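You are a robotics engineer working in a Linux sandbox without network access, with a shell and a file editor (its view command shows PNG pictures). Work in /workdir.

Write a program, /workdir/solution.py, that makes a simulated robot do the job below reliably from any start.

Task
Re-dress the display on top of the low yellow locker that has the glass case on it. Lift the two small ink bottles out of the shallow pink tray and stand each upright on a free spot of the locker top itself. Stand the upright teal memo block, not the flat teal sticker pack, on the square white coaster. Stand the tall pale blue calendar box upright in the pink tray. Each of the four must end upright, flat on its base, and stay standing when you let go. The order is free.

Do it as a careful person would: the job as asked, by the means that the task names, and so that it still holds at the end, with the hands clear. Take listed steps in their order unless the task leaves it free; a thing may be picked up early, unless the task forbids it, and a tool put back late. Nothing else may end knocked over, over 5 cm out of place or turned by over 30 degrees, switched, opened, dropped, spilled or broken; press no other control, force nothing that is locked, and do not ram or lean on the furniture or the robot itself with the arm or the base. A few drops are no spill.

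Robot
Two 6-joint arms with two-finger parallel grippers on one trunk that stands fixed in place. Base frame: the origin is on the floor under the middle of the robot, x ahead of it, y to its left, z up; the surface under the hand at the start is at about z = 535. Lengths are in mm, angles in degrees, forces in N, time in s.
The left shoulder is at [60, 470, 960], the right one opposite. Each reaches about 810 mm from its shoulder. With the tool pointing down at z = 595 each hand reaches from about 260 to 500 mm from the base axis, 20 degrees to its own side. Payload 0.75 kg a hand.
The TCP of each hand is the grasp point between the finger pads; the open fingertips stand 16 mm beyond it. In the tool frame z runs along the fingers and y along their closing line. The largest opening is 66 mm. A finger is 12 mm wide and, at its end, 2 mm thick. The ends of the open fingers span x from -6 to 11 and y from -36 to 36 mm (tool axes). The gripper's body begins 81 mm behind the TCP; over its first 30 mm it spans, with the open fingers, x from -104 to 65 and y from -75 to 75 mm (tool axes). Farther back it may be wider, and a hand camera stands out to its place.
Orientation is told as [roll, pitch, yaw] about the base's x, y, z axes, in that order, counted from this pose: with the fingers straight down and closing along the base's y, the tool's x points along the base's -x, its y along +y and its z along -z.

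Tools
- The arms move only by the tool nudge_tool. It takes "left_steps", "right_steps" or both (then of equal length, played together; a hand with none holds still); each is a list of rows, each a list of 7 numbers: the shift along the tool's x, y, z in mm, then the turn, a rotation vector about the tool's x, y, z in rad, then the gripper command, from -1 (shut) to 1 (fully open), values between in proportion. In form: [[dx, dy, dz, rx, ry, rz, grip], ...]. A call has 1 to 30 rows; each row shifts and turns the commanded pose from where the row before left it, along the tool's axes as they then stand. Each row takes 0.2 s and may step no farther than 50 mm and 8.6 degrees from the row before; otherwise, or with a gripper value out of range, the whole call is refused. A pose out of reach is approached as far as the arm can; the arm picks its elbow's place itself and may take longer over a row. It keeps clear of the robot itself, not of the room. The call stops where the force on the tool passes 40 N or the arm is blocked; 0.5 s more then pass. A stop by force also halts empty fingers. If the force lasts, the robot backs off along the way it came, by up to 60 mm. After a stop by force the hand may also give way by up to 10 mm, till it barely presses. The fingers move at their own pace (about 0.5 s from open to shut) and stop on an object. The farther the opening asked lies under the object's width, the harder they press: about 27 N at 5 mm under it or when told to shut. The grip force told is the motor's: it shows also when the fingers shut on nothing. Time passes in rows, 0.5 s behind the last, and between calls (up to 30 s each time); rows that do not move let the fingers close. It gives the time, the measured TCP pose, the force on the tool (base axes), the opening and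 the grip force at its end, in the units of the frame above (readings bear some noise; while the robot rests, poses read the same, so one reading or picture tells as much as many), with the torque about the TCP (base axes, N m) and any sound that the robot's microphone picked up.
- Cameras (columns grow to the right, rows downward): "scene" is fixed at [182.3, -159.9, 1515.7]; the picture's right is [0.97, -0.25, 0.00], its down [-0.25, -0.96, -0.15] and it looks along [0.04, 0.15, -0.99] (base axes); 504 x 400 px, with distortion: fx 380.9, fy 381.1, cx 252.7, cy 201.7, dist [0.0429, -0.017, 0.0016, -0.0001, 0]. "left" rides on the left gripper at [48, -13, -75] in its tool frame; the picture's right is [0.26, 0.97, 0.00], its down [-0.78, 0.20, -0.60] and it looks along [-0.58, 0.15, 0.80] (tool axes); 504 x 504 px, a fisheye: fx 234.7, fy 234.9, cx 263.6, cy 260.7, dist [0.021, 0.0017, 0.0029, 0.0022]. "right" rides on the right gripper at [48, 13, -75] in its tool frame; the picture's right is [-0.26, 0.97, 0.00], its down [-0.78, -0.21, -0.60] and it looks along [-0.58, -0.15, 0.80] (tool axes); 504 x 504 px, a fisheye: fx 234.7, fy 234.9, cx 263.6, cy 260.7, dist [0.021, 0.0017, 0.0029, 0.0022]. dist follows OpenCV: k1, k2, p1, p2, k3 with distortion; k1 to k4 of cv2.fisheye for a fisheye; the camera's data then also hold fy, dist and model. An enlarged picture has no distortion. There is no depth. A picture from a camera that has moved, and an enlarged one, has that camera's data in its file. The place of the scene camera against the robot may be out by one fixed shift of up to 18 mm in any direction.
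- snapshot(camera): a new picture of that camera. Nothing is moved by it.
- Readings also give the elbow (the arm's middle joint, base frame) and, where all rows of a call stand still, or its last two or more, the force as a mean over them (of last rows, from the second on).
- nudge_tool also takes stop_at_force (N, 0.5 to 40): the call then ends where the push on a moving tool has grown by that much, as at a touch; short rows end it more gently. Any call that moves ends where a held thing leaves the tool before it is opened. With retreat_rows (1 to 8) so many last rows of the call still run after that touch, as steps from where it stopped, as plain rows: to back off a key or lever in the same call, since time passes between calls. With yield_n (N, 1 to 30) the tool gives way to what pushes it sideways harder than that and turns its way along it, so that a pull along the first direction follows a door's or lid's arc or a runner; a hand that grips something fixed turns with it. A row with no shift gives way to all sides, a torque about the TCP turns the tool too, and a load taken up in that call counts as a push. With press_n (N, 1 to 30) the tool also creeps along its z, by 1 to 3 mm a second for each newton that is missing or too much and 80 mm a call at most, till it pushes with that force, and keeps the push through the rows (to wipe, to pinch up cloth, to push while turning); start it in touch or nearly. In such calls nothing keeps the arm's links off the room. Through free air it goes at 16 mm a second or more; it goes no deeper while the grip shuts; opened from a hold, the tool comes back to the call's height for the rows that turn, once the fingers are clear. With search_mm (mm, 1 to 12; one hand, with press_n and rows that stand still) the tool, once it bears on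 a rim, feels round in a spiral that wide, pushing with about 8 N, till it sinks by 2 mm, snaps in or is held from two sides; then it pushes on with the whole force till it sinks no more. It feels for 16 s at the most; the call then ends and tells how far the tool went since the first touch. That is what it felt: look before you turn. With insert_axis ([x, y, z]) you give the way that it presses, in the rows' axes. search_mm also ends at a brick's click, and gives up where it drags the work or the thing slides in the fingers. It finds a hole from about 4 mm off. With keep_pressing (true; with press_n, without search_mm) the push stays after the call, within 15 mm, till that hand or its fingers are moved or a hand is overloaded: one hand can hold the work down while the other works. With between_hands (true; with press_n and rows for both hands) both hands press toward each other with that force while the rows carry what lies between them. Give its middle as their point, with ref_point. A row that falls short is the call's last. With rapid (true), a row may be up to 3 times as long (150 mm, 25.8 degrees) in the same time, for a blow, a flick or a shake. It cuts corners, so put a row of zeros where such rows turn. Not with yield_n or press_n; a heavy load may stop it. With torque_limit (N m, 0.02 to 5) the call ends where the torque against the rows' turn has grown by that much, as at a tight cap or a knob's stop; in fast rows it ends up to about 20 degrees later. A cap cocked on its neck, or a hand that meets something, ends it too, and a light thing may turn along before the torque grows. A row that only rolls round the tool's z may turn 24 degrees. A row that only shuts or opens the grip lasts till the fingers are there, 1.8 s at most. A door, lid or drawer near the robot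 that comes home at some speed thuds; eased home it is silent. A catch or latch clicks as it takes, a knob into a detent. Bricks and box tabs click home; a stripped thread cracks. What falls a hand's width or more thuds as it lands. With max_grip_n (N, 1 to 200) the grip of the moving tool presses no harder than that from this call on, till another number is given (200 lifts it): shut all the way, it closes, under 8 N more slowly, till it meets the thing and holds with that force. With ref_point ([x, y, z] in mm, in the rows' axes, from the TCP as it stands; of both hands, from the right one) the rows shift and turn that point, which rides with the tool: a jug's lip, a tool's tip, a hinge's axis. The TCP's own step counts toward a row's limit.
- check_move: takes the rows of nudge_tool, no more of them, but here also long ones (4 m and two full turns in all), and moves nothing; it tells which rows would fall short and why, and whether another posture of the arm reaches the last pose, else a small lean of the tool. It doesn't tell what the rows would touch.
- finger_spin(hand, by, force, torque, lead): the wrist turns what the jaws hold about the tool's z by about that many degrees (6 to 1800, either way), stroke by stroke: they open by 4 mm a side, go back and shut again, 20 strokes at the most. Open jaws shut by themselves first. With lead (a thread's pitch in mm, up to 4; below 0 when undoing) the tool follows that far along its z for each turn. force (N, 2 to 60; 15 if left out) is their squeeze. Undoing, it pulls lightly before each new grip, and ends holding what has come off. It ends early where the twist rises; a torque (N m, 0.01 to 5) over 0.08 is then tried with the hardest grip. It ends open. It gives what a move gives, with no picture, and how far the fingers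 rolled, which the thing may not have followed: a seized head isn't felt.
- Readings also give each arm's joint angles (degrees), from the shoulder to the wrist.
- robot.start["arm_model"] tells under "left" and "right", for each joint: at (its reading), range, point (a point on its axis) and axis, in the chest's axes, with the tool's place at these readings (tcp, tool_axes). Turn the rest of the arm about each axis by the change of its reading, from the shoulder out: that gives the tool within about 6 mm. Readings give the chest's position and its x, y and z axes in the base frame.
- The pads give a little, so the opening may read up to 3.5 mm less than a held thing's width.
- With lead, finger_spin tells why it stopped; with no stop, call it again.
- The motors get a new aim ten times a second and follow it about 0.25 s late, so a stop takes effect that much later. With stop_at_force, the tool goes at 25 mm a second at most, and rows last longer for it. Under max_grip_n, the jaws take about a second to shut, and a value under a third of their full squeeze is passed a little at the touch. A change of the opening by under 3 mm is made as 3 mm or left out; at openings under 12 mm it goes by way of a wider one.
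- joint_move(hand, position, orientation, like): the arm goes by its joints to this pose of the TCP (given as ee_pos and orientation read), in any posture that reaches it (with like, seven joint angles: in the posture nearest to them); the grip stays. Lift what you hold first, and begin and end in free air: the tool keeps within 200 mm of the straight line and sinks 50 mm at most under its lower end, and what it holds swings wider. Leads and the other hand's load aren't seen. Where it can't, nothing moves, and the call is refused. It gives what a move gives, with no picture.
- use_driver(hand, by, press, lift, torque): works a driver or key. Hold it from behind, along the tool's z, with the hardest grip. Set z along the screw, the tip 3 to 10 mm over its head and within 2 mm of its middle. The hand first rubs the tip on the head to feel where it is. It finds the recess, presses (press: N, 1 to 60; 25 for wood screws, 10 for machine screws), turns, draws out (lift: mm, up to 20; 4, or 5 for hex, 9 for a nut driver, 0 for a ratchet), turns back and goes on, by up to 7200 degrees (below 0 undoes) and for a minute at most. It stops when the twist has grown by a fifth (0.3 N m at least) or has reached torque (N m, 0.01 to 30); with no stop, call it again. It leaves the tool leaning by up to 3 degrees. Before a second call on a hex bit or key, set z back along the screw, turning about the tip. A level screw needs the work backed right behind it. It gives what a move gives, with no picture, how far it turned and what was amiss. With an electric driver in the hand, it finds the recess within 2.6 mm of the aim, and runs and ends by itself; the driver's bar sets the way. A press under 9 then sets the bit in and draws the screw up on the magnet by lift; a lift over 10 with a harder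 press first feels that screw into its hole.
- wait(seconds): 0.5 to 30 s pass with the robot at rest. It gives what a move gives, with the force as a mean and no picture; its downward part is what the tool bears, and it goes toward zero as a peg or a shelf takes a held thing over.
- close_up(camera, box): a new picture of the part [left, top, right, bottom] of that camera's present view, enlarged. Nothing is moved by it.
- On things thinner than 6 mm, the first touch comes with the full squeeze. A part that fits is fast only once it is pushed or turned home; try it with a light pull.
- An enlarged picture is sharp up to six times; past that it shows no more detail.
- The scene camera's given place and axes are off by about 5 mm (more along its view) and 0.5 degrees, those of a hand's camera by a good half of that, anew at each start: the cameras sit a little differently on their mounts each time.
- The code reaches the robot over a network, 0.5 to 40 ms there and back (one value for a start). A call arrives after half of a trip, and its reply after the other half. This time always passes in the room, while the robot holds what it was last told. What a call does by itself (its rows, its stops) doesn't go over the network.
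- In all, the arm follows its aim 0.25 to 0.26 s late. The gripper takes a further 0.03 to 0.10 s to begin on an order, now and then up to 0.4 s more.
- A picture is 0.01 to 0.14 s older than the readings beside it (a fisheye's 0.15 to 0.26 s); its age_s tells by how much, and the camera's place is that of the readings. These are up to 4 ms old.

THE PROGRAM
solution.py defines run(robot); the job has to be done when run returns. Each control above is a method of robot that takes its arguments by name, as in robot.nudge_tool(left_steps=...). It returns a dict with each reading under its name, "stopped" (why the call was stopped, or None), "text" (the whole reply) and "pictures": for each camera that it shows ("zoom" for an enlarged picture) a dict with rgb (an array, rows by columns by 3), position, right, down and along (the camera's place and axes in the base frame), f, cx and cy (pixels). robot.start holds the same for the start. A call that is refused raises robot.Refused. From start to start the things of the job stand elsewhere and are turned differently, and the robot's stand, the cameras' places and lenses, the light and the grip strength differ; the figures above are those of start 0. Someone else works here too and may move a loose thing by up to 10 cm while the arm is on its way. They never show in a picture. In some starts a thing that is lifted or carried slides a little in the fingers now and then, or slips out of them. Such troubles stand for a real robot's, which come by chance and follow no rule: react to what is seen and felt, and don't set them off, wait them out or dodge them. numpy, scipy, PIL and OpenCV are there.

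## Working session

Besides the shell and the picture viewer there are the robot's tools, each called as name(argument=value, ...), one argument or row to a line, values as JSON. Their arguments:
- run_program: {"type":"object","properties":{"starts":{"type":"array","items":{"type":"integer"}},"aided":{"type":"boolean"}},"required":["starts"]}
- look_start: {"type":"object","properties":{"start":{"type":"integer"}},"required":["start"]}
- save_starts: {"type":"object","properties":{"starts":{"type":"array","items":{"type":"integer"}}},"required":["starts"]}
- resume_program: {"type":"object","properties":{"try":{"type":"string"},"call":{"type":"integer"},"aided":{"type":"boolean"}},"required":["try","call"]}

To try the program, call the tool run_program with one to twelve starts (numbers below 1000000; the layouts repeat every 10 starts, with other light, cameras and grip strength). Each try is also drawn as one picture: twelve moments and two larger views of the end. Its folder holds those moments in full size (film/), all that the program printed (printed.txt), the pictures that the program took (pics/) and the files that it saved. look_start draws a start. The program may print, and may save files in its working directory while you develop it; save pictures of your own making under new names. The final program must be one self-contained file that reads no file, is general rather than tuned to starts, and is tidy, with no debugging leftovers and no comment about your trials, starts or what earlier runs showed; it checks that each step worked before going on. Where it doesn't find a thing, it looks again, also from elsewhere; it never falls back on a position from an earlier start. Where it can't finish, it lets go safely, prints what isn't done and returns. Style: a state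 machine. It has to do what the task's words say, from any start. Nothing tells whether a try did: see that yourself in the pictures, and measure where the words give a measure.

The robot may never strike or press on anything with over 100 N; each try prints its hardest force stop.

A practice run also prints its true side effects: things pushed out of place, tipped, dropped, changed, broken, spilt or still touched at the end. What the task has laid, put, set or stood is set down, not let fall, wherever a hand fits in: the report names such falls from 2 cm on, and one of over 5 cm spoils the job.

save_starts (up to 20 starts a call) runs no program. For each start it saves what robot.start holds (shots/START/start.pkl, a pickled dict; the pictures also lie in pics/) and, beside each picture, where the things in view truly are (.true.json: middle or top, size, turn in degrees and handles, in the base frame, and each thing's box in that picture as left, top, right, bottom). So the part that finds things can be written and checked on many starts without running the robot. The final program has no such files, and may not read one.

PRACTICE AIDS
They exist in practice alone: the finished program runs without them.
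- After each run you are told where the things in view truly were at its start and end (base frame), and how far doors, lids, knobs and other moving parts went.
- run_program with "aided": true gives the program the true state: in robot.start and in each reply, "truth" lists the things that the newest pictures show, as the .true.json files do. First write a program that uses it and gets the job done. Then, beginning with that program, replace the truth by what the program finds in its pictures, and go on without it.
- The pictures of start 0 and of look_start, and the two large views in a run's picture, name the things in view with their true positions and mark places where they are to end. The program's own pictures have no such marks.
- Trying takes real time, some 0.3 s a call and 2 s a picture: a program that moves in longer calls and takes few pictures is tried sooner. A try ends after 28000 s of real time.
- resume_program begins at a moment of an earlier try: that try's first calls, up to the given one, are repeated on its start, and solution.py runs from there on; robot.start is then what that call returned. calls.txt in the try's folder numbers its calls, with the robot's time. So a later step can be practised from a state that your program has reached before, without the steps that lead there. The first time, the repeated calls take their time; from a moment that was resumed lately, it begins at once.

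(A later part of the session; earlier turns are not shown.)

```bash
cd /workdir && cat src/e_world.py
```

```text
# --------------------------------------------------------------------- world

class Chart:
    """Where the locker top is bare, and where something other than the known things stands."""

    pitch = 4.0
    cells = vec(*np.meshgrid(np.arange(150, 720, pitch), np.arange(-700, 700, pitch), indexing="ij"), TOP)
    clutter_height = 105.0
    least = 60  # cells; a smaller patch is shade or noise

    def __init__(self):
        self.seen, self.bare = np.zeros((2,) + self.cells.shape[:2])
        self.faced = np.zeros(self.seen.shape, bool)  # in some picture, even if behind a known thing
        self.to_clutter = self.to_doubt = self.to_unknown = np.zeros_like(self.seen)

    def add(self, view, things, inland):
        screens = [(solid, thing.pose, 9) for thing in things
                   for solid in (thing.shown[1:] if thing.furniture else thing.solids)]
        steep = unit(view.eye - self.cells)[..., 2] > 0.6
        seen = (inland > 15) & (view.pixel(self.cells)[..., 0] < 3.5) & steep
        seen[seen] = view.sees(self.cells[seen])
        self.faced |= seen
        seen[seen] = view.sees(self.cells[seen], screens)
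        light = np.log(view.sample(cv2.GaussianBlur(view.rgb[..., 1], (0, 0), 0.7), self.cells) + 12)
        lines = seen & (cv2.morphologyEx(light, cv2.MORPH_BLACKHAT, np.ones((9, 9))) > 0.17)
        covered = seen & (view.sample(view.colours["yellow"], self.cells) < 0.3)
        for patch in patches(covered | lines, 5):  # glass shows only by its frame and its contents
            if (patch & covered).sum() > self.least:
                covered = covered | hull(patch)
        self.seen += seen
        self.bare += seen & ~covered
        clutter = np.zeros_like(seen)
        for patch in patches(self.bare < 0.5 * self.seen, 3):
            clutter |= patch & (patch.sum() > self.least)
        self.to_clutter, self.to_doubt, self.to_unknown = (
            self.pitch * cv2.distanceTransform(free.astype(np.uint8), cv2.DIST_L2, 3).clip(0, 250)
            for free in (~clutter, ~clutter & (self.seen > 0), self.faced | (inland <= 30)))

    def forget(self, thing):
        """What was taken for clutter round here may have been this thing."""
        near = np.linalg.norm(self.cells - thing.pose[:3, 3], axis=-1) < 150
        near &= self.bare < 0.5 * self.seen
        self.seen[near] = self.bare[near] = self.faced[near] = 0

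    def read(self, table, points):
        index = np.rint((points[..., :2] - self.cells[0, 0, :2]) / self.pitch).astype(int)
        return table[tuple(np.moveaxis(np.clip(index, 0, np.array(table.shape) - 1), -1, 0))]

    def crowding(self, points):
        """A cost for bringing sets of points near the clutter or down where no camera has looked."""
        clutter, unknown = (
            np.maximum(self.read(table, points), points[..., 2] - TOP - self.clutter_height).min(-1)
            for table in (self.to_clutter, self.to_unknown))
        return closeness(clutter - 4, 35) + 6 * ramp(unknown, 20, 0)


ARM_DOUBT = np.r_[3, 3, 3, np.array([0.4, 0.4, 0.6, 0.7, 0.5, 0.8, 2.4, 2.2, 2.4]) * DEG,
                  2.5, 2.5, 2.5, np.array([0.4, 0.4, 0.4]) * DEG]
SURE = 0.65  # a thing is confirmed when this share of its visible outline matches


class World:
    """Where the things stand and how far each camera is off, with one joint covariance."""

    def __init__(self, robot):
        self.robot = robot
        self.arms = [Arm(robot, name) for name in HANDS]
        self.scene = Camera("scene", frame((350, -100, TOP)), robot.start["pictures"]["scene"])
        self.things = {thing.name: thing for thing in make_things()}
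        self.chart = Chart()
        self.slots, size = {}, 0
        for member in [*self.things.values(), self.scene, *self.arms]:
            self.slots[member] = slice(size, size + (18 if member in self.arms else 6))
            size = self.slots[member].stop
        self.spread = np.eye(size)
        self.doubt(self.scene, (2, 2, 10), 0.6, afresh=True)
        shared = np.zeros((size, 2))  # the scene camera sets the frame, so both arms are off alike in it
        for arm in self.arms:
            self.spread[self.slots[arm], self.slots[arm]] = np.diag(ARM_DOUBT ** 2)
            shared[self.slots[arm]][:2] = 14 * np.eye(2)
        self.spread += shared @ shared.T

    @property
    def known(self):
        return [thing for thing in self.things.values() if thing.known]

    def holder(self, thing):
        return next((arm for arm in self.arms if arm.load is thing), None)

    def doubt(self, member, shift, degrees, afresh=False):
        """Add to the uncertainty of a pose."""
        slot = slice(self.slots[member].start, self.slots[member].start + 6)
        if afresh:
            self.spread[slot] = self.spread[:, slot] = 0
        sigma = np.r_[np.ones(3) * shift, np.ones(3) * degrees * DEG]
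        self.spread[slot, slot] += np.diag(sigma ** 2)

    def put(self, thing, pose):
        """Start over with this pose for the thing."""
        thing.pose, thing.known = pose, True
        if self.holder(thing):
            thing.hold = inverse(self.holder(thing).pose) @ pose
            self.doubt(thing, (2, 3, 2), 1 if thing.small else 3, afresh=True)
        elif thing.furniture:
            self.doubt(thing, (15, 15, 0.5), (0.1, 0.1, 1), afresh=True)
        elif thing.name.endswith("glass"):
            self.doubt(thing, (15, 15, 2), (1, 2, 15), afresh=True)
        elif thing.handled and not thing.small:
            self.doubt(thing, (15, 15, 2), (2, 2, 15), afresh=True)
        else:
            self.doubt(thing, (15, 15, 0.5), (0.3, 0.3, 15), afresh=True)

    def attach(self, arm, thing):
        """The fingers have closed on the thing, which centres it and squares it more or less."""
        arm.load = thing
        hold = inverse(arm.pose) @ thing.pose
        across = np.argmax(np.abs(hold[1, :3]))
        if across < 2 and np.argmin(np.abs(np.subtract(thing.size[:2], arm.opening + 1))) != across:
            hold, across = hold @ flat(0, 0, 0, np.pi / 2), 1 - across
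        axis = hold[:3, across] * np.sign(hold[1, across])
        skew = np.cross(axis, (0, 1, 0))
        hold[:3, 3] -= axis * (axis @ placed(hold, thing.solids[0].centre[None])[0])
        self.put(thing, arm.pose @ frame(turn=skew / 2) @ hold)
        self.doubt(thing, 0, np.abs(skew) / 2 / DEG)
        thing.sure_hold = thing.hold

    def detach(self, arm):
        """The fingers have let go; the thing is taken to stand where it was held."""
        self.refresh()
        thing, arm.load = arm.load, None
        if thing:
            self.put(thing, flat(*thing.pose[:2, 3], self.floor(thing.pose[None, :3, 3])[0], heading(thing.pose)))

    def refresh(self):
        """Let held things ride with their hands."""
        for arm in self.arms:
            if arm.load:
                arm.load.pose = arm.pose @ arm.load.hold

    def shift(self, step):
        for member, slot in self.slots.items():
            if isinstance(member, Camera):
                member.error = member.error + step[slot]
                member.locate()
            elif self.holder(member):
                member.hold = frame(step[slot][:3], step[slot][3:]) @ member.hold
            elif member.known:
                member.pose = nudged(member.pose, step[slot])
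        self.refresh()

    def floor(self, points):
        """The height of what a thing would stand on at these points."""
        height = np.full(points.shape[:-1], TOP)
        for base in (self.things["tray"], self.things["coaster"]):
            if base.known:
                probe = vec(points[..., 0], points[..., 1], TOP + 2)
                height[base.solids[0].distance(base.pose, probe) < 0] = TOP + 4
        return height

    def inland(self, points):
        """How far these points lie from the long edges of the locker top."""
        locker = self.things["locker"]
        return LOCKER_DEPTH / 2 - np.abs(placed(inverse(locker.pose), points)[..., 0])

    # --- looking

    def look(self, camera, wanted=(), doubted=None):
        """Take a picture and bring everything up to date; wanted things are sought everywhere."""
        view = View(self.robot.snapshot(camera=camera.name)["pictures"][camera.name])
        known = self.known
        self.digest(camera, view, wanted, doubted)
        for thing in self.known:
            if thing not in known and not thing.furniture:
                self.chart.forget(thing)
        if self.things["locker"].known:
            self.chart.add(view, self.known, self.inland(Chart.cells))

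    def digest(self, camera, view, wanted=(), doubted=None):
        if camera in self.arms:
            camera.read[:3, 3] += view.eye - (camera.read @ camera.mount)[:3, 3]
            camera.locate()
            way = min(np.linalg.norm(difference(camera.last_look, camera.read) * (1, 1, 1, 200, 200, 100)), 200)
            self.doubt(camera, 0.3 + 0.01 * way, 0.1 + 0.003 * way)
            camera.last_look = camera.read
        self.refresh()
        for thing in self.known:
            if self.holder(thing):  # between the flat pads it mainly slides and pitches
                self.doubt(thing, (1, 0.2, 1), np.array([1, 2, 1]) * (0.15 if thing.small else 0.7))
            else:
                self.doubt(thing, (0.3, 0.3, 0), (0, 0, 0.3))
        spread, total = self.fit(camera, view)
        for thing in self.things.values():
            if not thing.known:
                sought = (thing in wanted or thing is doubted) and (thing.furniture or self.things["locker"].known)
            elif thing is doubted or self.holder(thing) is camera:
                sought = not thing.beyond_doubt
            else:
                sought = thing.evidence < -0.06 and not thing.furniture
            for pose in self.search(view, thing) if sought else ():
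                spread, total = self.retry(camera, view, thing, pose, total) or (spread, total)
                if thing.known and thing.beyond_doubt:
                    break
            if self.holder(thing) is camera and thing.beyond_doubt:
                thing.sure_hold = thing.hold
        self.spread = spread

    def retry(self, camera, view, thing, pose, total):
        """Fit the picture again with the thing at this pose; undo that unless it then matches better."""
        needed = max(0.02, thing.evidence * thing.known) + 0.08 + 0.1 * (pose[2, 2] < 0.5)
        newcomer = None if self.holder(thing) or (thing.known and pose is thing.pose) else thing
        before = [dict(vars(member)) for member in self.slots], self.spread.copy()
        self.shift(-total)
        self.put(thing, pose)
        result = self.fit(camera, view, newcomer)
        if thing.sighting >= 0.2 if thing.furniture else thing.sighting >= SURE and thing.evidence >= needed:
            return result
        for member, state in zip(self.slots, before[0]):
            vars(member).update(state)
        self.spread = before[1]
        self.aim(camera, view)
        return None

    def aim(self, camera, view):
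        """Put the picture where its camera is believed to be, and note what the robot hides."""
        view.pose = camera.pose @ camera.mount
        view.screens = [(RAIL_SHADOW, camera.pose, 3)] if camera in self.arms else []
        for arm in self.arms:
            grow = 3 if arm is camera else 14
            view.screens += [(solid, arm.pose @ pose, grow) for solid, pose in arm.parts()
                             if solid.distance(arm.pose @ pose, view.eye[None]) > grow + 1]
            view.screens += [(LINK, pose, grow) for pose in arm.links(arm.joints(arm.pose))[:2]]

    def blends(self, view, solid, points, outward, strict):
        """Where the solid's colour goes on beyond its outline and what is behind may account for that.

        That is any known thing and, unless strict, whatever is not the bare top."""
        margin = 3 * outward * view.pixel(points)
        colour = view.colours[solid.colour]
        blends = np.minimum(view.sample(colour, points + margin), view.sample(colour, points - margin)) > 0.5
        if blends.any():
            rays = (points + margin - view.eye)[blends]
            behind = view.eye + rays * (TOP + 1 - view.eye[2]) / np.minimum(rays[:, 2:], -1)
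            plain = view.sees(behind, [(other, thing.pose, 0) for thing in self.known for other in thing.solids
                                       if other is not solid and thing.name != "tray" and not thing.furniture])
            if not strict:
                plain &= (self.inland(behind) > 5) & (self.chart.read(self.chart.to_clutter, behind) > 40)
            blends[blends] = ~plain
        return blends

    def clear_outline(self, view, thing, solid, strict):
        """The points of the solid's outline that can show, their outward directions, and its full length."""
        points, outward, rim = solid.outline(thing.pose, view.eye)
        whole = rim.sum()
        screens = [(other, owner.pose, 0.5 if owner is thing else 1.5)
                   for owner in self.known for other in owner.shown if other is not solid]
        rim[rim] = view.sees(points[rim] + (0, 0, 2.5), screens)
        if rim.any() and not thing.furniture:
            rim[rim] = ~self.blends(view, solid, points[rim], outward[rim], strict)
        return points[rim], outward[rim], whole

    def measure(self, camera, view, reach, newcomer):
        """Rows of the linear system: how far each visible bit of outline is off, in pixels."""
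        self.aim(camera, view)
        rows, gaps, noise = [np.zeros((0, len(self.spread)))], [[]], [[]]
        for thing in self.known:
            whole = shown = matched = 0
            for solid in thing.shown if self.holder(thing) in (None, camera) else ():
                points, outward, length = self.clear_outline(view, thing, solid, thing is newcomer)
                whole += length
                if not len(points):
                    continue
                gap, found = view.edges(solid.colour, points, outward, reach)
                pixel = view.pixel(points)
                row = np.zeros((len(points), len(self.spread)))
                by_camera = leverage(camera.pose, points, outward) / pixel
                if self.holder(thing):
                    row[:, self.slots[thing]] = by_camera @ np.kron(np.eye(2), camera.pose[:3, :3])
                else:
                    row[:, self.slots[thing]] = leverage(thing.pose, points, outward) / pixel
                    row[:, self.slots[camera]] = -by_camera @ camera.influence
                sigma = np.hypot(0.5, solid.roughness / pixel[:, 0])
                shown += len(points)
                matched += (found & (np.abs(gap) < 2 * sigma + 0.3)).sum()
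                rows.append(row[found])
                gaps.append(gap[found])
                noise.append(sigma[found])
            thing.visible, thing.sighting = shown / max(whole, 1), matched / max(shown, 1)
        return np.vstack(rows), np.concatenate(gaps), np.concatenate(noise)

    def fit(self, camera, view, newcomer=None):
        """Move all poses till the outlines match the picture. Gives the covariance and the change."""
        prior = np.linalg.inv(self.spread)
        total = np.zeros(len(prior))
        for reach in (5, 4, 3, 3) if camera is self.scene else (24, 18, 12, 8, 5, 4, 4):
            rows, gaps, noise = self.measure(camera, view, reach, newcomer)
            step = np.zeros(len(prior))
            for _ in range(4):
                misfit = (gaps - rows @ step) / np.maximum(2 * noise, reach / 2 - 1)
                weighted = rows.T / (2 * noise * (1 + misfit ** 2)) ** 2
                information = prior + weighted @ rows
                step = np.linalg.solve(information, weighted @ gaps - prior @ total)
            self.shift(step)
            total += step
        self.measure(camera, view, 4, newcomer)
        return np.linalg.inv(information), total

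    def candidates(self, view, thing, image):
        """Poses in which the thing might be, going by where its colour shows."""
        if thing.furniture:
            x, y = grid(np.arange(340, 560, 5), np.arange(-400, 200, 7))
            return flat(x, y, TOP, 0)
        if self.holder(thing):
            along, down, pitch, roll = grid(np.arange(-24, 25, 4), np.arange(-12, 45, 4),
                                            np.arange(-28, 29, 4), [-10, -5, 0, 5, 10])
            slides = frame(vec(along, 0, down), vec(roll, pitch, 0) * DEG)
            return self.holder(thing).pose @ slides @ thing.sure_hold
        pitch = 3 if thing.small else 5
        x, y = grid(np.arange(150, 700, pitch), np.arange(-600, 600, pitch))
        spots = vec(x, y, TOP)
        spots = spots[(self.inland(spots) > 10) & (view.pixel(spots)[:, 0] < thing.shown[-1].radius / 7.5)]
        near = self.things["tray"].pose if thing.pose is None and thing.small else thing.pose
        if near is not None:
            spots = spots[np.linalg.norm(spots - near[:3, 3], axis=1) < 200]
        if thing.size:
            spots[:, 2] = self.floor(spots)
        solid, poses = thing.shown[-1], []
        probes = solid.centre + 0.7 * (solid.corners - solid.centre)
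        for rest in thing.rests() if thing.handled else [np.eye(4)]:
            period = thing.period if rest[2, 2] > 0.9 else 2 * np.pi
            for yaw in np.arange(0, period - 0.01, 8 * DEG):
                turn = flat(0, 0, 0, yaw) @ rest
                filled = view.sample(image, spots[:, None] + placed(turn, probes)).mean(1)
                best = np.argsort(-filled)[:120]
                poses.append(frame(spots[best[filled[best] > 0.25]]) @ turn)
        return np.concatenate(poses)

    def search(self, view, thing):
        """Poses worth trying: the one believed, then a few unlike ones that explain the picture better."""
        if thing.known and thing.sighting > 0.2:
            yield thing.pose
        taken = [(solid, other.pose) for other in self.known for solid in other.shown
                 if other is not thing and other.evidence > -0.1 and not other.furniture
                 and not (thing.size and other.name == "tray") and not self.holder(thing)]
        free = view.inside * cv2.erode(1 - view.mask(taken + [screen[:2] for screen in view.screens]), None)
        poses = self.candidates(view, thing, view.colours[thing.shown[-1].colour] * free)
        if not len(poses):
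            return
        scores = view.likeness(thing, poses, free) - 0.1 * (poses[:, 2, 2] < 0.5)
        least = 0.06 if thing.furniture else 0.5 if thing.pose is None else 0.3
        if thing.known:
            least = max(least, view.likeness(thing, thing.pose[None], free)[0] + 0.03)
        for _ in range(1 if thing.furniture else 3):
            if scores.max() <= least:
                return
            best = poses[np.argmax(scores)]
            scores[offset(best, poses) < 15] = 0
            if thing.pose is not None and thing.period > DEG:  # of look-alike turns, the nearest
                turns = best @ flat(0, 0, 0, np.arange(0, 6.2, thing.period))
                best = turns[np.argmin(offset(thing.pose, turns))]
            yield best
```

```bash
cd /workdir && cat src/f_plan.py
```

```text
# ------------------------------------------------------------------ planning

BASES = {"white-capped bottle": "locker", "black-capped bottle": "locker",
         "calendar box": "tray", "memo block": "coaster"}
HOVER = 85.0  # how far behind the grasp the hand stops to look
LIFT = 29.0  # how high things are carried: well clear of the tray's rim
OVERHUNG = 80.0  # from this far behind the middle of the top, the shelf is too near


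def backed(pose, distance):
    """The tool's pose drawn back along its fingers."""
    return pose @ frame(vec(0, 0, -distance))


def gaps(solid, poses, other, pose):
    """The distance of a solid at many poses from another one, where it is under 30 mm."""
    gap = other.distance(pose, placed(poses, solid.centre[None])[:, 0]) - solid.radius
    near = gap < 30
    if near.any():
        gap[near] = np.minimum(other.distance(pose, placed(poses[near], solid.skin)).min(-1),
                               solid.distance(poses[near], placed(pose, other.skin)).min(-1))
    return gap


def cheapest(costs, count):
    order = np.argsort(costs)[:count]
    return order[costs[order] < BARRED]


def unlike(poses, apart):
    """The numbers of the poses that are this far apart from all that were taken before them."""
    taken, left = [], np.arange(len(poses))
    while len(left):
        taken.append(left[0])
        left = left[offset(poses[left[0]], poses[left]) > apart]
    return taken


class Planner:
    """Chooses grasps, places and ways by their cost in reach and clearance."""

    def __init__(self, world):
        self.world = world
        self.tried = []  # tool poses of earlier grasps, not to be repeated if there are others
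        self.hurried = False  # the held thing is to be put down as near by as can be

    def crowding(self, parts, poses, ignore=None):
        """A cost for bringing these parts near anything but the ignored thing."""
        parts = [(solid, poses @ local) for solid, local in parts]
        cost = np.max([self.world.chart.crowding(placed(at, solid.skin)) for solid, at in parts], 0)
        for thing in self.world.known:
            for other in thing.hard if thing is not ignore else ():
                gap = np.min([gaps(solid, at, other, thing.pose) for solid, at in parts], 0)
                tall = placed(thing.pose, other.corners)[:, 2].max() > TOP + 20
                cost += closeness(gap, 25 if tall else 6)
        return cost

    def access(self, arm, thing, poses):
        """A cost for going in to these poses and out again with the hand open."""
        return np.max([self.crowding(arm.parts(OPEN), at, thing)
                       for at in (poses, backed(poses, 45), backed(poses, HOVER))], 0)

    def grasps(self, arm, thing):
        """Tool poses that hold the thing by two flat sides, with a cost for being awkward."""
        body = thing.solids[0]
        corners = placed(thing.pose, body.corners)
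        bottom, top = corners[:, 2].min(), corners[:, 2].max()
        height = top - (30 if top - bottom > 60 else 15)
        poses, costs = [np.zeros((0, 4, 4))], [[]]
        for axis, width in zip(thing.pose[:3, :3].T, np.ptp(body.corners, axis=0)):
            if width > OPEN - 15 or abs(axis[2]) > 0.5:
                continue
            length = np.ptp(corners @ np.cross(axis, (0, 0, 1)))
            flip, lean, skew, along, higher = grid([0, 180], np.arange(-48, 49, 6), np.arange(-12, 13, 4),
                                                   [-0.3, -0.15, 0, 0.15, 0.3], [0, 4, 9, 14])
            level = flat(*thing.middle[:2], height, np.arctan2(axis[1], axis[0]) + (flip - 90) * DEG)
            poses.append(level @ frame(vec(along * length, 0, higher), vec(0, lean * DEG, 0))
                         @ frame(turn=vec(skew * DEG, 0, 0)) @ TOOL_DOWN)
            costs.append((lean / 20) ** 2 + (skew / 2.2) ** 2 + (12 * along) ** 2 + (higher / 5) ** 2)
        poses, costs = np.concatenate(poses), np.concatenate(costs)
        for pose in self.tried:
            costs = costs + 10 * ramp(offset(pose, poses), 25, 0)
        return poses, costs + 0.002 * offset(arm.pose, poses)

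    def room(self, thing, spots, height=0):
        """How much free space the thing would have all round it at this height over these spots."""
        world = self.world
        room = [world.chart.read(world.chart.to_clutter if height else world.chart.to_doubt, spots),
                world.inland(spots) - 15]
        room += [other.solids[0].distance(other.pose, spots + (0, 0, 2)) for other in world.known
                 if other is not thing and not other.furniture and other.top > TOP + height]
        return np.min(room, 0) - np.hypot(*thing.size[:2]) / 2

    def spots(self, arm, thing):
        """Free spots on the locker top, with a cost for being far, tight or in the way of later work."""
        world = self.world
        spots = world.chart.cells[::4, ::4].reshape(-1, 3)
        spots = spots[placed(inverse(world.things["locker"].pose), spots)[:, 0] < OVERHUNG]
        room = self.room(thing, spots)
        cost = 8 * ramp(room, 40, 10) ** 2 + BARRED * (room < 10)
        reach = np.linalg.norm((spots - arm.shoulder)[:, :2], axis=1)
        cost += 3 * ramp(reach, 450, 560) + BARRED * (reach > 590)
        home = world.things[BASES[thing.name]]
        aim = thing if self.hurried or home.furniture or not home.known else home
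        cost += np.linalg.norm(spots - aim.pose[:3, 3], axis=1) / (25 if self.hurried else 100)
        lanes = np.linspace(vec(*thing.pose[:2, 3], TOP), spots, 9)[1:]
        cost += 10 * ramp(self.room(thing, lanes, LIFT).min(0), 10, -40)
        for name in ("calendar box", "memo block"):
            other, base = world.things[name], world.things[BASES[name]]
            if other is not thing and other.known and base.known:
                spin = (heading(base.pose) - heading(other.pose) + np.pi / 2) % np.pi - np.pi / 2
                end = flat(*base.pose[:3, 3], heading(other.pose) + spin)
                sweep = between(other.pose, end, spin, np.linspace(0, 1, 12))
                cost += 16 * ramp(other.solids[0].distance(sweep, spots + (0, 0, 30)).min(0), 55, 25)
        best = cheapest(cost, 200)
        spots, cost = spots[best], cost[best]
        for other in world.known:
            if thing.small and other.small and other is not thing and other.bottom > TOP + 2 and len(best):
                lanes = np.linspace(other.pose[:3, 3], spots, 9)  # that bottle will need a spot and a way, too
                near = np.linalg.norm(lanes[:, None] - spots[:, None], axis=-1).min(0)
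                cost = cost + (cost - cost[0] + 14 * ramp(near, 90, 55)).min(1)
        return spots, cost

    def goals(self, arm, thing, base):
        """Upright poses for the thing on this base, with their costs."""
        if base.furniture:
            spots, costs = self.spots(arm, thing)
            index, yaw = grid(np.arange(len(spots)), heading(thing.pose) + np.arange(0, 360, 30) * DEG)
            return frame(spots[index], vec(0, 0, yaw)), costs[index]
        yaw = np.arange(0, 360, 180 if base.name == "tray" else 45) * DEG
        return base.pose @ flat(0, 0, 4, yaw), 0.5 * np.abs(np.sin(2 * yaw))

    def pairs(self, arm, thing, base, grasps, costs, slack=0):
        """The cheapest pairs of one of these grasps and a goal, the best first: costs, grasps, goals."""
        goals, goal_costs = self.goals(arm, thing, base)
        i, j = grid(np.arange(len(grasps)), np.arange(len(goals)))
        totals = np.full(len(i), BARRED)
        if len(i):
            ends = goals[j] @ inverse(thing.pose) @ grasps[i]
            twist = np.abs(arm.joints(ends)[:, 5] - arm.joints(grasps)[i, 5])
            costs = costs[i] + goal_costs[j] + arm.strain(ends) + (0.6 if thing.small else 2) * twist
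            order = cheapest(costs, 3000)
            for batch in (order[k:k + 150] for k in range(0, len(order), 150)):
                if costs[batch[0]] < totals.min() + slack:
                    totals[batch] = costs[batch] + self.access(arm, thing, ends[batch])
        best = cheapest(totals, 400)
        return totals[best], grasps[i[best]], goals[j[best]]

    def pick(self, thing, base):
        """The best arm and grasp for taking the thing to this base."""
        plans = []
        for arm in self.world.arms:
            grasps, costs = self.grasps(arm, thing)
            if not len(grasps):
                continue
            costs = costs + np.maximum(arm.strain(grasps), arm.strain(backed(grasps, HOVER)))
            if not thing.upright:
                costs += BARRED * (np.abs(thing.pose[:3, 2] @ grasps[:, :3, 2].T + 0.7) > 0.25)
            best = cheapest(costs, 1200)
            if not len(best):
                continue
            grasps, costs = grasps[best], costs[best] + self.access(arm, thing, grasps[best])
            costs += closeness(np.min([gaps(solid, grasps, own, thing.pose)
                                       for solid in arm.body for own in thing.hard], 0), 15)
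            best = cheapest(costs, 500)
            if base.furniture:  # there are many spots, so a few unlike grasps will do
                best = best[unlike(grasps[best], 12)[:24]]
            costs, grasps, _ = self.pairs(arm, thing, base, grasps[best], costs[best])
            plans += zip(costs[:1], [arm], grasps)
        return min(plans, key=lambda plan: plan[0], default=(BARRED, None, None))

    def delivery(self, arm, base):
        """The goal on this base for the held thing that is cheapest with the way there counted in."""
        thing, best, least = arm.load, None, BARRED
        costs, _, goals = self.pairs(arm, thing, base, arm.pose[None], np.zeros(1), slack=10)
        for k in unlike(goals, 45)[:8]:
            over = raised(goals[k], TOP + LIFT - goals[k, 2, 3]) @ inverse(thing.hold)
            cost = costs[k] + self.route(arm, over, least - costs[k] - 2)[0]
            if cost < least:
                best, least = goals[k], cost
        return best

    def refuge(self, arm):
        """A level place close by for the held thing and the corners of a low way there, if there is one."""
        thing, world = arm.load, self.world
        x, y, spin = grid(*[np.arange(-56, 57, 7)] * 2, np.array([0, -20, 20]) * DEG)
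        spots = thing.pose[:3, 3] + vec(x, y, 0)
        goals = flat(spots[:, 0], spots[:, 1], world.floor(spots), heading(thing.pose) + spin)
        feet = world.floor(placed(goals, block(0.7 * thing.size[0], thing.size[1] + 6, 0)))
        ends = goals @ inverse(thing.hold)
        costs = np.hypot(x, y) / 4 + 10 * np.abs(spin) + BARRED * (np.ptp(feet, axis=1) > 1)
        costs += self.risk(arm, raised(ends, 5)) + self.access(arm, thing, ends)
        best, least = (None, None), BARRED / 10
        for k, height in itertools.product(cheapest(costs, 12), (10, 21) if thing.pose[2, 2] > 0.7 else ()):
            way = [raised(arm.pose, max(0, TOP + height - thing.bottom)),
                   raised(ends[k], TOP + height - goals[k, 2, 3])]
            cost = costs[k] + height / 2 + self.risk(arm, arm.line(*way, 15)).max()
            if cost < least:
                best, least = (goals[k], way), cost
        return best

    def risk(self, arm, poses):
        """A cost for passing through these poses with the hand as it is, and with what it holds."""
        load = [(solid, arm.load.hold) for solid in arm.load.hard] if arm.load else []
        cost = arm.strain(poses) + self.crowding(arm.parts() + load, poses, arm.load)
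        if arm.load:
            cost += closeness(self.world.inland((poses @ arm.load.hold)[:, :3, 3]) - 12, 35)
        return cost

    def route(self, arm, goal, budget=BARRED):
        """Cost and corners of a clear way to the goal: straight if it can be, else round or over things."""
        start = arm.pose
        ends = self.risk(arm, np.array([start, goal]))
        across = np.cross(unit((goal - start)[:3, 3]), (0, 0, 1))
        options = sorted(
            (lift / (3.5 if arm.load else 25) + abs(aside) / 40 + 0.3 * (along != 0.5) + (share != along),
             lift, aside, along, share)
            for lift in (0, 15, 45, 95, 150, 215) for aside in (0, -45, 45, -90, 90, -140, 140)
            for along in (0.5, 0.25, 0.75) for share in (along, 0.0, 1.0))
        best, least = None, min(budget, BARRED / 2) + (ends[0] >= BARRED) * ends[0]
        for cost, lift, aside, along, share in options:
            if cost + ends.max() >= least:
                break
            height = max(start[2, 3], goal[2, 3]) + lift
            first, last = (raised(pose, height - pose[2, 3]) for pose in (start, goal))
            via = between(first, last, arm.spin(first, last), np.array([share]))[0]
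            via[:3, 3] = (first + along * (last - first))[:3, 3] + aside * across
            corners = [start, first] + ([via] if aside or share != along else []) + [last, goal]
            corners = [b for a, b in zip(corners, corners[1:]) if offset(a, b) > 0.01] or [goal]
            way = np.concatenate([arm.line(a, b, 30) for a, b in zip([start] + corners, corners)])
            cost += self.risk(arm, way).max()
            if cost < least:
                best, least = corners, cost
        return (least - (ends[0] >= BARRED) * ends[0], best) if best and ends[1] < BARRED else (BARRED, None)
```

```bash
cd /workdir && cat src/g_job.py; cat dev/tail.py dev/knock.py dev/env.py dev/show.py dev/ed.py
```

```text
# ------------------------------------------------------------- state machine

ATTEMPTS = 7  # for each thing
TROUBLES = 25  # in all
LEG = 50.0  # how far a thing is carried between two looks
EMPTY = 5.0  # fingers this close together hold nothing
SLIDE = 13.0  # a thing that has moved this far in the fingers is taken anew
TRAY_INSIDE = (66.0, 51.0)  # half length and half width


class Job:
    """Each state does one step, checks it, and returns the next state."""

    def __init__(self, robot):
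        self.world = World(robot)
        self.planner = Planner(self.world)
        self.things = self.world.things
        self.attempts = dict.fromkeys(BASES, 0)
        self.troubles = self.rounds = 0
        self.setbacks = 0  # troubles since the present thing was taken
        self.arm = self.thing = self.base = None
        self.grasp = None  # the tool's pose in the thing's frame
        self.goal = None  # the thing's pose in its base's frame
        self.first_hold = None  # how it sat in the fingers when it was taken
        self.trusted_hold = self.trusted_width = None  # how it sat when the present move was planned

    def run(self):
        state = self.survey
        while state:
            try:
                state = state()
            except (Trouble, self.world.robot.Refused) as trouble:
                print(f"{state.__name__}: {trouble}")
                self.troubles += 1
                state = self.recover if self.troubles < TROUBLES + 5 else None
        for name in self.undone():
            print(f"Not done: the {name} does not stand on the {BASES[name]}.")

    # --- checks

    def stands(self, thing):
        """Whether the thing has been stood upright where it is to end."""
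        base = self.things[BASES[thing.name]]
        if not (thing.known and base.known) or thing.dropped or self.world.holder(thing):
            return False
        if thing.pose[2, 2] < np.cos(3.2 * DEG):
            return False
        foot = placed(thing.pose, block(*thing.size[:2], 0))
        if base.furniture:
            others = [other for other in self.world.known if other is not thing and not other.furniture]
            return self.world.inland(foot).min() > 10 and all(
                other.solids[0].distance(other.pose, foot + (0, 0, 2)).min() > 4 for other in others)
        limits = TRAY_INSIDE if base.name == "tray" else (49.0, 49.0)
        return (np.abs(placed(inverse(base.pose), foot)[:, :2]) < np.add(limits, 1)).all()

    def undone(self):
        return [name for name in BASES if not self.stands(self.things[name])]

    def missing(self):
        needed = [*BASES, *BASES.values(), "tall glass", "low glass"]
        return [thing for thing in self.things.values() if thing.name in needed and not thing.known]

    def agenda(self):
        """The things that can be taken on now: the bottles first, from right to left."""
        ready = [self.things[name] for name in self.undone()
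                 if self.things[name].known and self.things[BASES[name]].known
                 and self.attempts[name] < ATTEMPTS and not self.in_the_way(self.things[BASES[name]])]
        return sorted(ready, key=lambda thing: thing.pose[1, 3] if thing.small else np.inf)

    def trust_hold(self):
        self.world.refresh()
        self.trusted_hold, self.trusted_width = self.thing.hold, self.arm.opening

    def confirm(self, thing):
        """Check the last picture, and the fingers if they hold the thing."""
        if not self.world.holder(thing):
            if not thing.in_sight:
                raise Trouble(f"the {thing.name} is not seen where it should be")
        elif (thing.evidence < 0 or offset(self.trusted_hold, thing.hold) > SLIDE
              or abs(self.arm.opening - self.trusted_width) > 3.5):
            raise Trouble(f"the {thing.name} does not sit in the fingers as it did")

    def in_the_way(self, base):
        """Whether a thing that belongs elsewhere is on this base."""
        others = [self.things[name] for name in BASES if BASES[name] != base.name]
        return not base.furniture and any(
            gaps(other.solids[0], other.pose[None], base.solids[0], base.pose)[0] < 0
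            if other.known else base.name == "tray" and "bottle" in other.name for other in others)

    # --- moves

    def travel(self, arm, goal):
        """Go by a clear way; with a load, in short legs and with a look at it between them."""
        self.world.refresh()
        corners = self.planner.route(arm, goal)[1]
        if not corners:
            raise Trouble(f"there is no clear way for the {arm.name} hand")
        if not arm.load:
            return arm.move(*corners)
        stops = []
        for a, b in zip([arm.pose] + corners, corners):
            legs = int(offset(a, b) / LEG) + 1
            stops += list(between(a, b, arm.spin(a, b), np.arange(1, legs + 1) / legs))
        for stop in stops[:-1]:
            if offset(arm.pose, stop) > 12:
                arm.move(stop, speed=14)
                self.world.look(arm)
                self.confirm(arm.load)
        arm.move(goal, speed=14)

    def park(self, arm):
        goal = frame((300, 450 * arm.side, 850)) @ TOOL_DOWN
        if offset(arm.pose, goal) < 40:
            return
        if self.things["locker"].known:
            self.travel(arm, goal)
        else:
            arm.move(raised(arm.pose, max(0, goal[2, 3] - arm.pose[2, 3])), goal)

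    def use(self, arm):
        for other in self.world.arms:
            if other is not arm:
                self.park(other)
        self.arm = arm

    def view_from_above(self, spot, turn):
        """Look down at this spot with the nearer hand, from above everything on the locker."""
        arm = min(self.world.arms, key=lambda arm: np.linalg.norm(arm.shoulder - spot))
        self.use(arm)
        self.travel(arm, flat(np.clip(spot[0], 290, 380), spot[1], 790, turn * DEG) @ TOOL_DOWN)
        self.world.look(arm, self.things.values())

    def settle(self, target, watched, tolerance=2.0):
        """Go to target(), which follows what the pictures show, till the hand is there."""
        for _ in range(4):
            self.arm.reach(target())
            self.world.look(self.arm, doubted=watched)
            self.confirm(watched)
            error = offset(self.arm.pose, target())
            if error < tolerance or error > 25:
                break
        return error < 2 * tolerance

    def above(self, height):
        """The tool's pose that holds the thing this high over its goal."""
        return raised(self.base.pose @ self.goal, height) @ inverse(self.thing.hold)

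    def hover(self, height):
        if not self.settle(lambda: self.above(height), self.thing):
            raise Trouble(f"the {self.thing.name} could not be lined up over the {self.base.name}")

    def face_base(self, over):
        """Go to this pose, or beside it where the held thing does not hide its base, and look."""
        arm = self.arm
        ahead, aside = unit(over[:3, 0] * (1, 1, 0)), unit(over[:3, 1] * (1, 1, 0)) * arm.side
        shifts = [25 * aside, -45 * ahead, 60 * aside, -60 * aside, 0 * aside]
        poses = frame(shifts[-1:] if self.base.furniture else shifts) @ over
        costs = self.planner.risk(arm, poses) + 3 * np.arange(len(poses))
        for pose in poses[cheapest(costs, 4)]:
            self.travel(arm, pose)
            self.world.look(arm, doubted=None if self.base.furniture else self.base)
            self.confirm(self.thing)
            if self.base.furniture or self.base.in_sight:
                return
        raise Trouble(f"the place on the {self.base.name} cannot be seen")

    # --- states

    def survey(self):
        """Clear the view and find everything, from more places as long as something is missing."""
        for arm in self.world.arms:
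            self.park(arm)
        self.world.look(self.world.scene, self.things.values())
        for turn, y in ((0, -100), (0, 150), (40, -300), (-40, 300), (70, -50), (-70, 50)):
            missing = self.missing()
            if not missing or (abs(turn) > 40 and not {t.name for t in missing} & {*BASES, *BASES.values()}):
                break
            guess = missing[0].pose
            if guess is None and "bottle" in missing[0].name:
                guess = self.things["tray"].pose
            self.view_from_above(vec(340, y, TOP) if guess is None or abs(turn) == 40 else guess[:3, 3], turn)
        return self.choose

    def choose(self):
        """Take on the first thing that can be done now, by way of a free spot if need be."""
        self.planner.hurried = False
        for thing in self.agenda() if self.troubles < TROUBLES else ():
            for base in dict.fromkeys((self.things[BASES[thing.name]], self.things["locker"])):
                cost, arm, grasp = self.planner.pick(thing, base)
                if cost < BARRED:
                    self.attempts[thing.name] += 1
                    self.thing, self.base, self.grasp = thing, base, inverse(thing.pose) @ grasp
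                    self.use(arm)
                    return self.approach
            print(f"No safe grasp for the {thing.name} as it is seen to stand.")
        return self.finish

    def approach(self):
        """Go in by steps, looking each time; plan anew if the thing is no longer where it was."""
        arm, thing = self.arm, self.thing
        planned = thing.pose
        self.planner.tried.append(planned @ self.grasp)
        hovers = backed(planned @ self.grasp, HOVER + np.array([40, 20, 0]))
        self.travel(arm, hovers[np.argmin(self.planner.risk(arm, hovers) + (0, 4, 8))])
        self.world.look(arm, doubted=thing)
        self.confirm(thing)
        for distance in (48, 0):
            grasp = (thing.pose @ self.grasp)[None]
            if offset(planned, thing.pose) > 20 or self.planner.access(arm, thing, grasp)[0] >= BARRED:
                return self.choose
            if not self.settle(lambda: backed(thing.pose @ self.grasp, distance), thing, 2.5):
                raise Trouble(f"the fingers could not be set round the {thing.name}")
        return self.take

    def take(self):
        """Close the fingers and feel that they hold the thing."""
        arm, thing = self.arm, self.thing
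        thing.handled = True
        arm.set_grip(0)
        if not thing.fits(arm.opening):
            raise Trouble(f"the fingers closed to {arm.opening} mm, not on the {thing.name}")
        self.world.attach(arm, thing)
        self.first_hold, self.setbacks, thing.dropped = thing.hold, 0, False
        return self.lift

    def lift(self):
        """Raise the thing to carrying height and see that it came along."""
        arm, thing = self.arm, self.thing
        self.trust_hold()
        arm.reach(raised(arm.pose, max(0, TOP + LIFT - thing.bottom)))
        self.world.look(arm)
        self.confirm(thing)
        self.trust_hold()
        return self.carry

    def carry(self):
        """Bring the thing over its place, and again if that is found to have changed."""
        arm, thing, base = self.arm, self.thing, self.base
        for _ in range(4):
            goal = self.planner.delivery(arm, base)
            if goal is None:
                raise Trouble(f"the {thing.name} cannot be brought to the {base.name} in this grasp")
            self.goal = inverse(base.pose) @ goal
            foreseen = self.planner.access(arm, thing, self.above(0)[None])[0]
            self.face_base(self.above(LIFT + TOP - goal[2, 3]))
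            if self.in_the_way(base):
                raise Trouble(f"the {base.name} is not free")
            if (offset(goal, base.pose @ self.goal) < 15
                    and self.planner.access(arm, thing, self.above(0)[None])[0] < foreseen + 5
                    and (not base.furniture or self.planner.room(thing, goal[None, :3, 3])[0] > 8)):
                return self.line_up
        raise Trouble(f"the place for the {thing.name} keeps changing")

    def line_up(self):
        """Bring the thing right over its place, still clear of any rim."""
        self.arm.move(self.above(LIFT + TOP - (self.base.pose @ self.goal)[2, 3]), speed=12)
        self.hover(18)
        return self.set_down

    def set_down(self):
        """Lower the thing in small steps till the arm no longer follows."""
        arm, thing = self.arm, self.thing
        self.hover(6)
        stalls = 0
        for _ in range(6):
            before = arm.pose[2, 3]
            height = before - self.above(0)[2, 3]
            arm.move(self.above(height - 4), speed=3)
            if before - arm.pose[2, 3] < 2.7:
                stalls += 1
                if height < (5 if stalls == 1 else 8):
                    return self.release
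                if stalls > 1:
                    break
        raise Trouble(f"the {thing.name} did not come to rest on the {self.base.name}")

    def put_down(self):
        """Lower the thing where it is till it rests."""
        arm = self.arm
        for _ in range(60):
            before = arm.pose[2, 3]
            arm.move(raised(arm.pose, -5), speed=4)
            if before - arm.pose[2, 3] < 2:
                break
        return self.release

    def release(self):
        """Open, draw back, and see that the thing stands."""
        arm, thing = self.arm, self.thing
        arm.set_grip(OPEN)
        self.world.detach(arm)
        arm.move(backed(arm.pose, HOVER + 15), speed=14)
        self.world.look(arm, doubted=thing)
        self.confirm(thing)
        return self.choose

    def recover(self):
        """Feel whether the thing is still in hand."""
        if self.arm is None:
            return self.survey
        if self.arm.load:
            self.arm.set_grip(0)
            if self.arm.opening > EMPTY and self.setbacks < 7:
                return self.try_again
            self.thing.dropped = True
        return self.back_off

    def try_again(self):
        """Go on with the thing in hand, unless it has slid far or the trouble comes back."""
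        arm, thing = self.arm, self.thing
        self.setbacks += 1
        self.world.look(arm)
        if self.setbacks > 5 or (thing.evidence < 0 and not thing.fits(arm.opening)):
            return self.put_down
        if self.setbacks > 3 or offset(self.first_hold, thing.hold) > SLIDE or not thing.fits(arm.opening):
            return self.set_aside
        if self.setbacks > 2:
            self.base, self.planner.hurried = self.things["locker"], True
        return self.lift

    def set_aside(self):
        """Bring the thing low over the nearest level place, to be stood there and taken anew."""
        arm, locker = self.arm, self.things["locker"]
        self.trust_hold()
        goal, way = self.planner.refuge(arm)
        if goal is None:
            self.base, self.planner.hurried = locker, True
            return self.lift if self.setbacks < 5 else self.put_down
        self.base, self.goal = locker, inverse(locker.pose) @ goal
        arm.move(*way, speed=7)
        return self.set_down

    def back_off(self):
        """Get clear with the hand open, and give up what is no longer seen where it was."""
        arm = self.arm
        if arm.opening > EMPTY:
            arm.set_grip(OPEN)
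        self.world.detach(arm)
        if arm.pose[2, 3] < 740:
            arm.move(backed(arm.pose, 80), speed=14)
        arm.set_grip(OPEN)
        self.world.look(arm, doubted=self.thing)
        for sought in (self.thing, self.base):
            if sought and not sought.furniture and not sought.in_sight:
                sought.known = False
        return self.survey

    def finish(self):
        """With the hands clear, see once more that everything stands; go on if it does not."""
        for arm in self.world.arms:
            self.park(arm)
        self.world.look(self.world.scene, self.things.values())
        self.rounds += 1
        for name in {*BASES, *BASES.values()} - {"locker"}:
            self.things[name].known &= self.things[name].evidence > -0.15
        if not self.undone() or self.rounds > 3 or self.troubles >= TROUBLES:
            return None
        return self.inspect

    def inspect(self):
        """Look at what is not done from near by, and from another side each time."""
        for thing in self.agenda():
            self.view_from_above(thing.middle, (-35, 0, 35)[self.rounds % 3])
            thing.known = thing.in_sight
        return self.survey


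def run(robot):
    Job(robot).run()


# ======================= development logging =======================
import pickle as _pk, time as _tm, traceback as _tb
_LOG = []; _TXT = []
def _say(*a): _TXT.append(' '.join(str(x) for x in a))
np.set_printoptions(precision=1, suppress=True, linewidth=200)
_D = np.array([1, 1, 1, 1 / DEG, 1 / DEG, 1 / DEG])
class _Rec:
    def __init__(s, robot): s._r = robot; s.start = robot.start; s.Refused = robot.Refused
    def __getattr__(s, name):
        def call(**k):
            r = getattr(s._r, name)(**k); d = {a: b for a, b in r.items() if a != 'text'}
            _LOG.append((name, k, d)); return r
        return call
def _wrap(cls, name, after):
    f = getattr(cls, name)
    def g(self, *a, **k):
        t = _tm.process_time(); r = f(self, *a, **k); after(self, r, _tm.process_time() - t, *a, **k); return r
    g.__name__ = name; setattr(cls, name, g)
def _look(w, r, dt, cam, view, *a, **k):
    _say('#%d look' % len(_LOG), cam.name[0], '%.1fs' % dt, difference(cam.read, cam.pose) * _D, ' '.join('%s %d/%d' % (t.name[:3], t.sighting * 100, t.visible * 100) for t in w.known if t.visible > .1),
         *['hold %s' % (difference(np.eye(4), a.load.hold) * _D) for a in w.arms if a.load])
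    _LOG[-1][2]['args'] = (bool(len(a[0])), a[1].name if a[1] else None)
    _LOG[-1][2]['belief'] = dict(view=view.pose, error=cam.error, things={t.name: (t.pose, t.sighting) for t in w.known})
def _follow(a, r, dt, poses, **k):
    d = _LOG[-1][2]
    _say('#%d  move' % len(_LOG), a.name[0], len(poses), poses[-1][:3, 3], 'err', difference(poses[-1], a.pose) * _D, 'F', np.array(d[a.name + '_ft_force']), 'w', a.opening)
def _pick(p, r, dt, thing, base):
    _say('pick', thing.name, '%.1fs cost %.1f' % (dt, r[0]), *([r[1].name, 'at', thing.pose[:3, 3], 'tool z', r[2][:3, 2].round(2).tolist(), 'q', r[1].joints(r[2]) / DEG] if r[0] < BARRED else []))
_wrap(World, 'digest', _look); _wrap(Arm, 'follow', _follow); _wrap(Planner, 'pick', _pick)
_wrap(World, 'put', lambda w, r, dt, t, p: _say('  put', t.name, p[:3, 3], 'yaw %.0f up %.2f' % (np.arctan2(p[1, 0], p[0, 0]) / DEG, p[2, 2]), ''))
_wrap(Planner, 'route', lambda p, r, dt, arm, goal, *a: _say('  route %.1fs cost %.0f' % (dt, r[0]), *[c[:3, 3].round() for c in r[1] or ()]))
def _state(name):
    f = getattr(Job, name)
    def g(self): _say('==', name); return f(self)
    g.__name__ = name; setattr(Job, name, g)
for _n in STATES: _state(_n)
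_print = print
def print(*a): _say('!!', *a); _print(*a)
def run(robot):
    job = Job(_Rec(robot))
    try: job.run()
    except Exception: _say(_tb.format_exc()); _print(_tb.format_exc())
    for t in job.world.known: _say('end', t.name, t.pose[:3, 3], '%.0f' % (np.arctan2(t.pose[1, 0], t.pose[0, 0]) / DEG))
    open('log.txt', 'w').write('\n'.join(_TXT) + '\n')
    _pk.dump(dict(start=dict(robot.start), log=_LOG, chart=(job.world.chart.seen, job.world.chart.bare)), open('log.pkl', 'wb'))

# ======================= practice harness: tip each bottle over once =======================
_release = Job.release; _knocked = set()
def release(self):
    arm, thing = self.arm, self.thing
    if not thing.small or thing.name in _knocked or not self.base.furniture or self.world.floor(thing.pose[None, :3, 3])[0] > TOP:
        return _release(self)
    _knocked.add(thing.name); _say('== KNOCK')
    arm.set_grip(OPEN); self.world.detach(arm); arm.move(backed(arm.pose, 70), speed=14); arm.set_grip(0)
    rng = np.random.default_rng(int(abs(self.world.robot.start['left_ee_pos'][0]) * 10) + len(_knocked))
    p = thing.pose[:3, 3]; dirs = np.array([thing.pose[:3, 0], -thing.pose[:3, 0], thing.pose[:3, 1], -thing.pose[:3, 1]])
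    room = np.minimum(self.planner.room(thing, p + 50 * dirs), self.planner.room(thing, p - 25 * dirs, 20))
    d = dirs[np.argmax(np.minimum(room, 5) + rng.random(4) * 4 + (0, 0, 1, 1))]
    def at(s, z):
        T = arm.pose.copy(); T[:3, 3] = p + s * d + (0, 0, z) - 16 * T[:3, 2]; return T
    arm.move(at(-32, 75), at(-32, 45), speed=12); arm.reach(at(-32, 46)); arm.move(at(28, 44), speed=10); arm.move(at(10, 70), speed=12)
    thing.dropped = True
    raise Trouble('knocked over for practice')
Job.release = release
if PHOTOS:
    _back_off = Job.back_off; _shot = set()
    def back_off(self):
        arm, thing = self.arm, self.thing
        if thing.dropped and thing.name not in _shot:
            _shot.add(thing.name); arm.move(backed(arm.pose, 80), speed=14); arm.set_grip(OPEN); self.world.look(arm)
            T = [x for x in _LOG[-1][2]['truth'] if x['name'] == 'ink bottle']; tr = [x for x in _LOG[-1][2]['truth'] if 'tray' in x['name']]
            c = thing.pose[:3, 3]; keep = thing.pose
            for dx, dy, z, turn in ((0, 0, 150, 0), (-40, 30, 110, 50), (0, -30, 200, -50), (-30, 0, 90, -10)):
                g = flat(min(c[0] + dx, 440), c[1] + dy, TOP + z, turn * DEG) @ TOOL_DOWN
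                try: self.travel(arm, g)
                except Trouble: continue
                thing.known = False; self.world.look(arm); thing.known = True
            self.park(arm); thing.known = False; self.world.look(self.world.scene)
            thing.pose = None; self.attempts[thing.name] = 99
            if len(_shot) == 2: return None
            return self.choose
        return _back_off(self)
    Job.back_off = back_off
import sys,time; sys.path.insert(0,'/workdir/dev')
from lib import *
exec(''.join(open(f).read() for f in sorted(glob.glob('/workdir/src/[a-z]_*.py'))))
np.set_printoptions(precision=1,suppress=True,linewidth=200)
LAY=json.load(open('/workdir/dev/layouts.json'))
NAMES={'nib drying tray':'tray','coaster':'coaster','memo block':'memo block','boxed desk calendar':'calendar box','ink bottle':'bottle'}
def yawof(T): return np.degrees(np.arctan2(T[1,0],T[0,0]))
def errs(w,L):
    out={}
    for t in w.things.values():
        c=[x for x in L if NAMES.get(x['name'],'?') in t.name and 'glass' not in t.name]
        if not c: continue
        if not t.known: out[t.name]=None; continue
        x=min(c,key=lambda x:np.linalg.norm(np.array(x['centre'][:2])-t.pose[:2,3])); per=np.degrees(t.period)
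        out[t.name]=np.r_[t.pose[:2,3]-x['centre'][:2],(yawof(t.pose)-x['yaw']+per/2)%per-per/2]
    return out
def drawn(w,view,k=1.5,screens=False,gamma=1):
    im=cv2.resize((255*(view.rgb[:,:,::-1]/255)**gamma).astype(np.uint8),None,fx=k,fy=k,interpolation=cv2.INTER_CUBIC)
    items=[(s,t.pose,(0,0,255) if t.sighting>=.5 else (255,0,255)) for t in w.known for s in t.shown]
    if screens: items+=[(s,p,(0,255,0)) for s,p,g in view.screens]
    for s,T,col in items:
        P,o,rim=s.outline(T,view.eye)
        if s.colour=='yellow': rim[:]=True
        u,v=view.project(P[rim])
        for a,b in zip(u,v):
            if abs(a)<1e4 and abs(b)<1e4: cv2.circle(im,(int((a+.5)*k),int((b+.5)*k)),1,col,-1)
    return im
def sheet(ims,cols,path='/workdir/view/o.png'):
    h=max(i.shape[0] for i in ims);w=max(i.shape[1] for i in ims);rows=-(-len(ims)//cols)
    o=np.zeros((rows*h,cols*w,3),np.uint8)
    for n,i in enumerate(ims): o[n//cols*h:n//cols*h+i.shape[0],n%cols*w:n%cols*w+i.shape[1]]=i
    cv2.imwrite(path,o)
class Fake:
    def __init__(s,start): s.start=start
def replay(run,upto):
    """World as believed after call `upto` of a logged run"""
    run=glob.glob(f'/workdir/runs/{run}')[0]; D=pickle.load(open(run+'/log.pkl','rb')); w=World(Fake(D['start'])); cams={c.name:c for c in [w.scene,*w.arms]}
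    for name,k,r in D['log'][:upto]:
        if name!='snapshot':
            for a in w.arms: a.take(r)
            continue
        b=r['belief']; cam=cams[k['camera']]; v=View(r['pictures'][k['camera']]); known=w.known
        cam.error=b['error'] if 'error' in b else np.r_[difference(cam.read,b['view']@inverse(cam.mount)),np.zeros(len(cam.error)-6)]; cam.locate()
        for t in w.things.values():
            t.known=t.name in b['things']
            if t.known: t.pose=b['things'][t.name][0]
            if t.known and t not in known and not t.furniture: w.chart.forget(t)
        w.aim(cam,v)
        if w.things['locker'].known: w.chart.add(v,w.known,w.inland(Chart.cells))
    return w
"""show.py run call[:colour][@x,y,size] ...  overlays of logged beliefs"""
exec(open('/workdir/dev/env.py').read())
run=glob.glob(f'/workdir/runs/{sys.argv[1]}*')[0]; D=pickle.load(open(run+'/log.pkl','rb')); T={t.name:t for t in make_things()}; ims=[]
SZ=int(os.environ.get('SZ',500))
for a in sys.argv[2:]:
    if a=='chart':
        seen,bare=D['chart']; im=np.zeros(seen.shape+(3,),np.uint8); im[seen>0]=(0,160,160); im[bare<.5*seen]=(0,0,255)
        ims.append(cv2.resize(im[::-1,::-1],None,fx=SZ/350,fy=SZ/350,interpolation=cv2.INTER_NEAREST)); continue
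    a,_,crop=a.partition('@'); n,_,col=a.partition(':'); name,k,r=D['log'][int(n)-1]
    v=View(r['pictures'][k['camera']]); v.pose=r['belief']['view']
    x0,y0,sz=map(int,crop.split(',')) if crop else (0,0,504); f=SZ/sz
    src=np.uint8(255*v.colours[col][...,None].repeat(3,2)) if col else np.uint8(255*(v.rgb[:,:,::-1]/255)**.75)
    im=cv2.resize(src[y0:y0+sz,x0:x0+sz],None,fx=f,fy=f,interpolation=cv2.INTER_CUBIC)
    for nm,(pose,sg) in r['belief']['things'].items():
        for s in T[nm].shown:
            P,o,rim=s.outline(pose,v.eye); u,w=v.project(P[rim])
            for p,q in zip(u,w):
                if abs(p)<1e4 and abs(q)<1e4: cv2.circle(im,(int((p-x0+.5)*f),int((q-y0+.5)*f)),1,(0,0,255) if sg>=.5 else (255,0,255),-1)
    cv2.putText(im,a,(5,18),0,.55,(0,255,0),1); ims.append(im)
sheet(ims,int(os.environ.get('COLS',3)))
def sub(f,a,b):
    s=open('/workdir/src/'+f).read(); assert s.count(a)==1,(f,s.count(a),a); open('/workdir/src/'+f,'w').write(s.replace(a,b))
def span(f,a,z,b):
    """replace from a up to (not including) z"""
    s=open('/workdir/src/'+f).read(); i=s.index(a); j=s.index(z,i+1) if z else len(s); open('/workdir/src/'+f,'w').write(s[:i]+b+s[j:])
```

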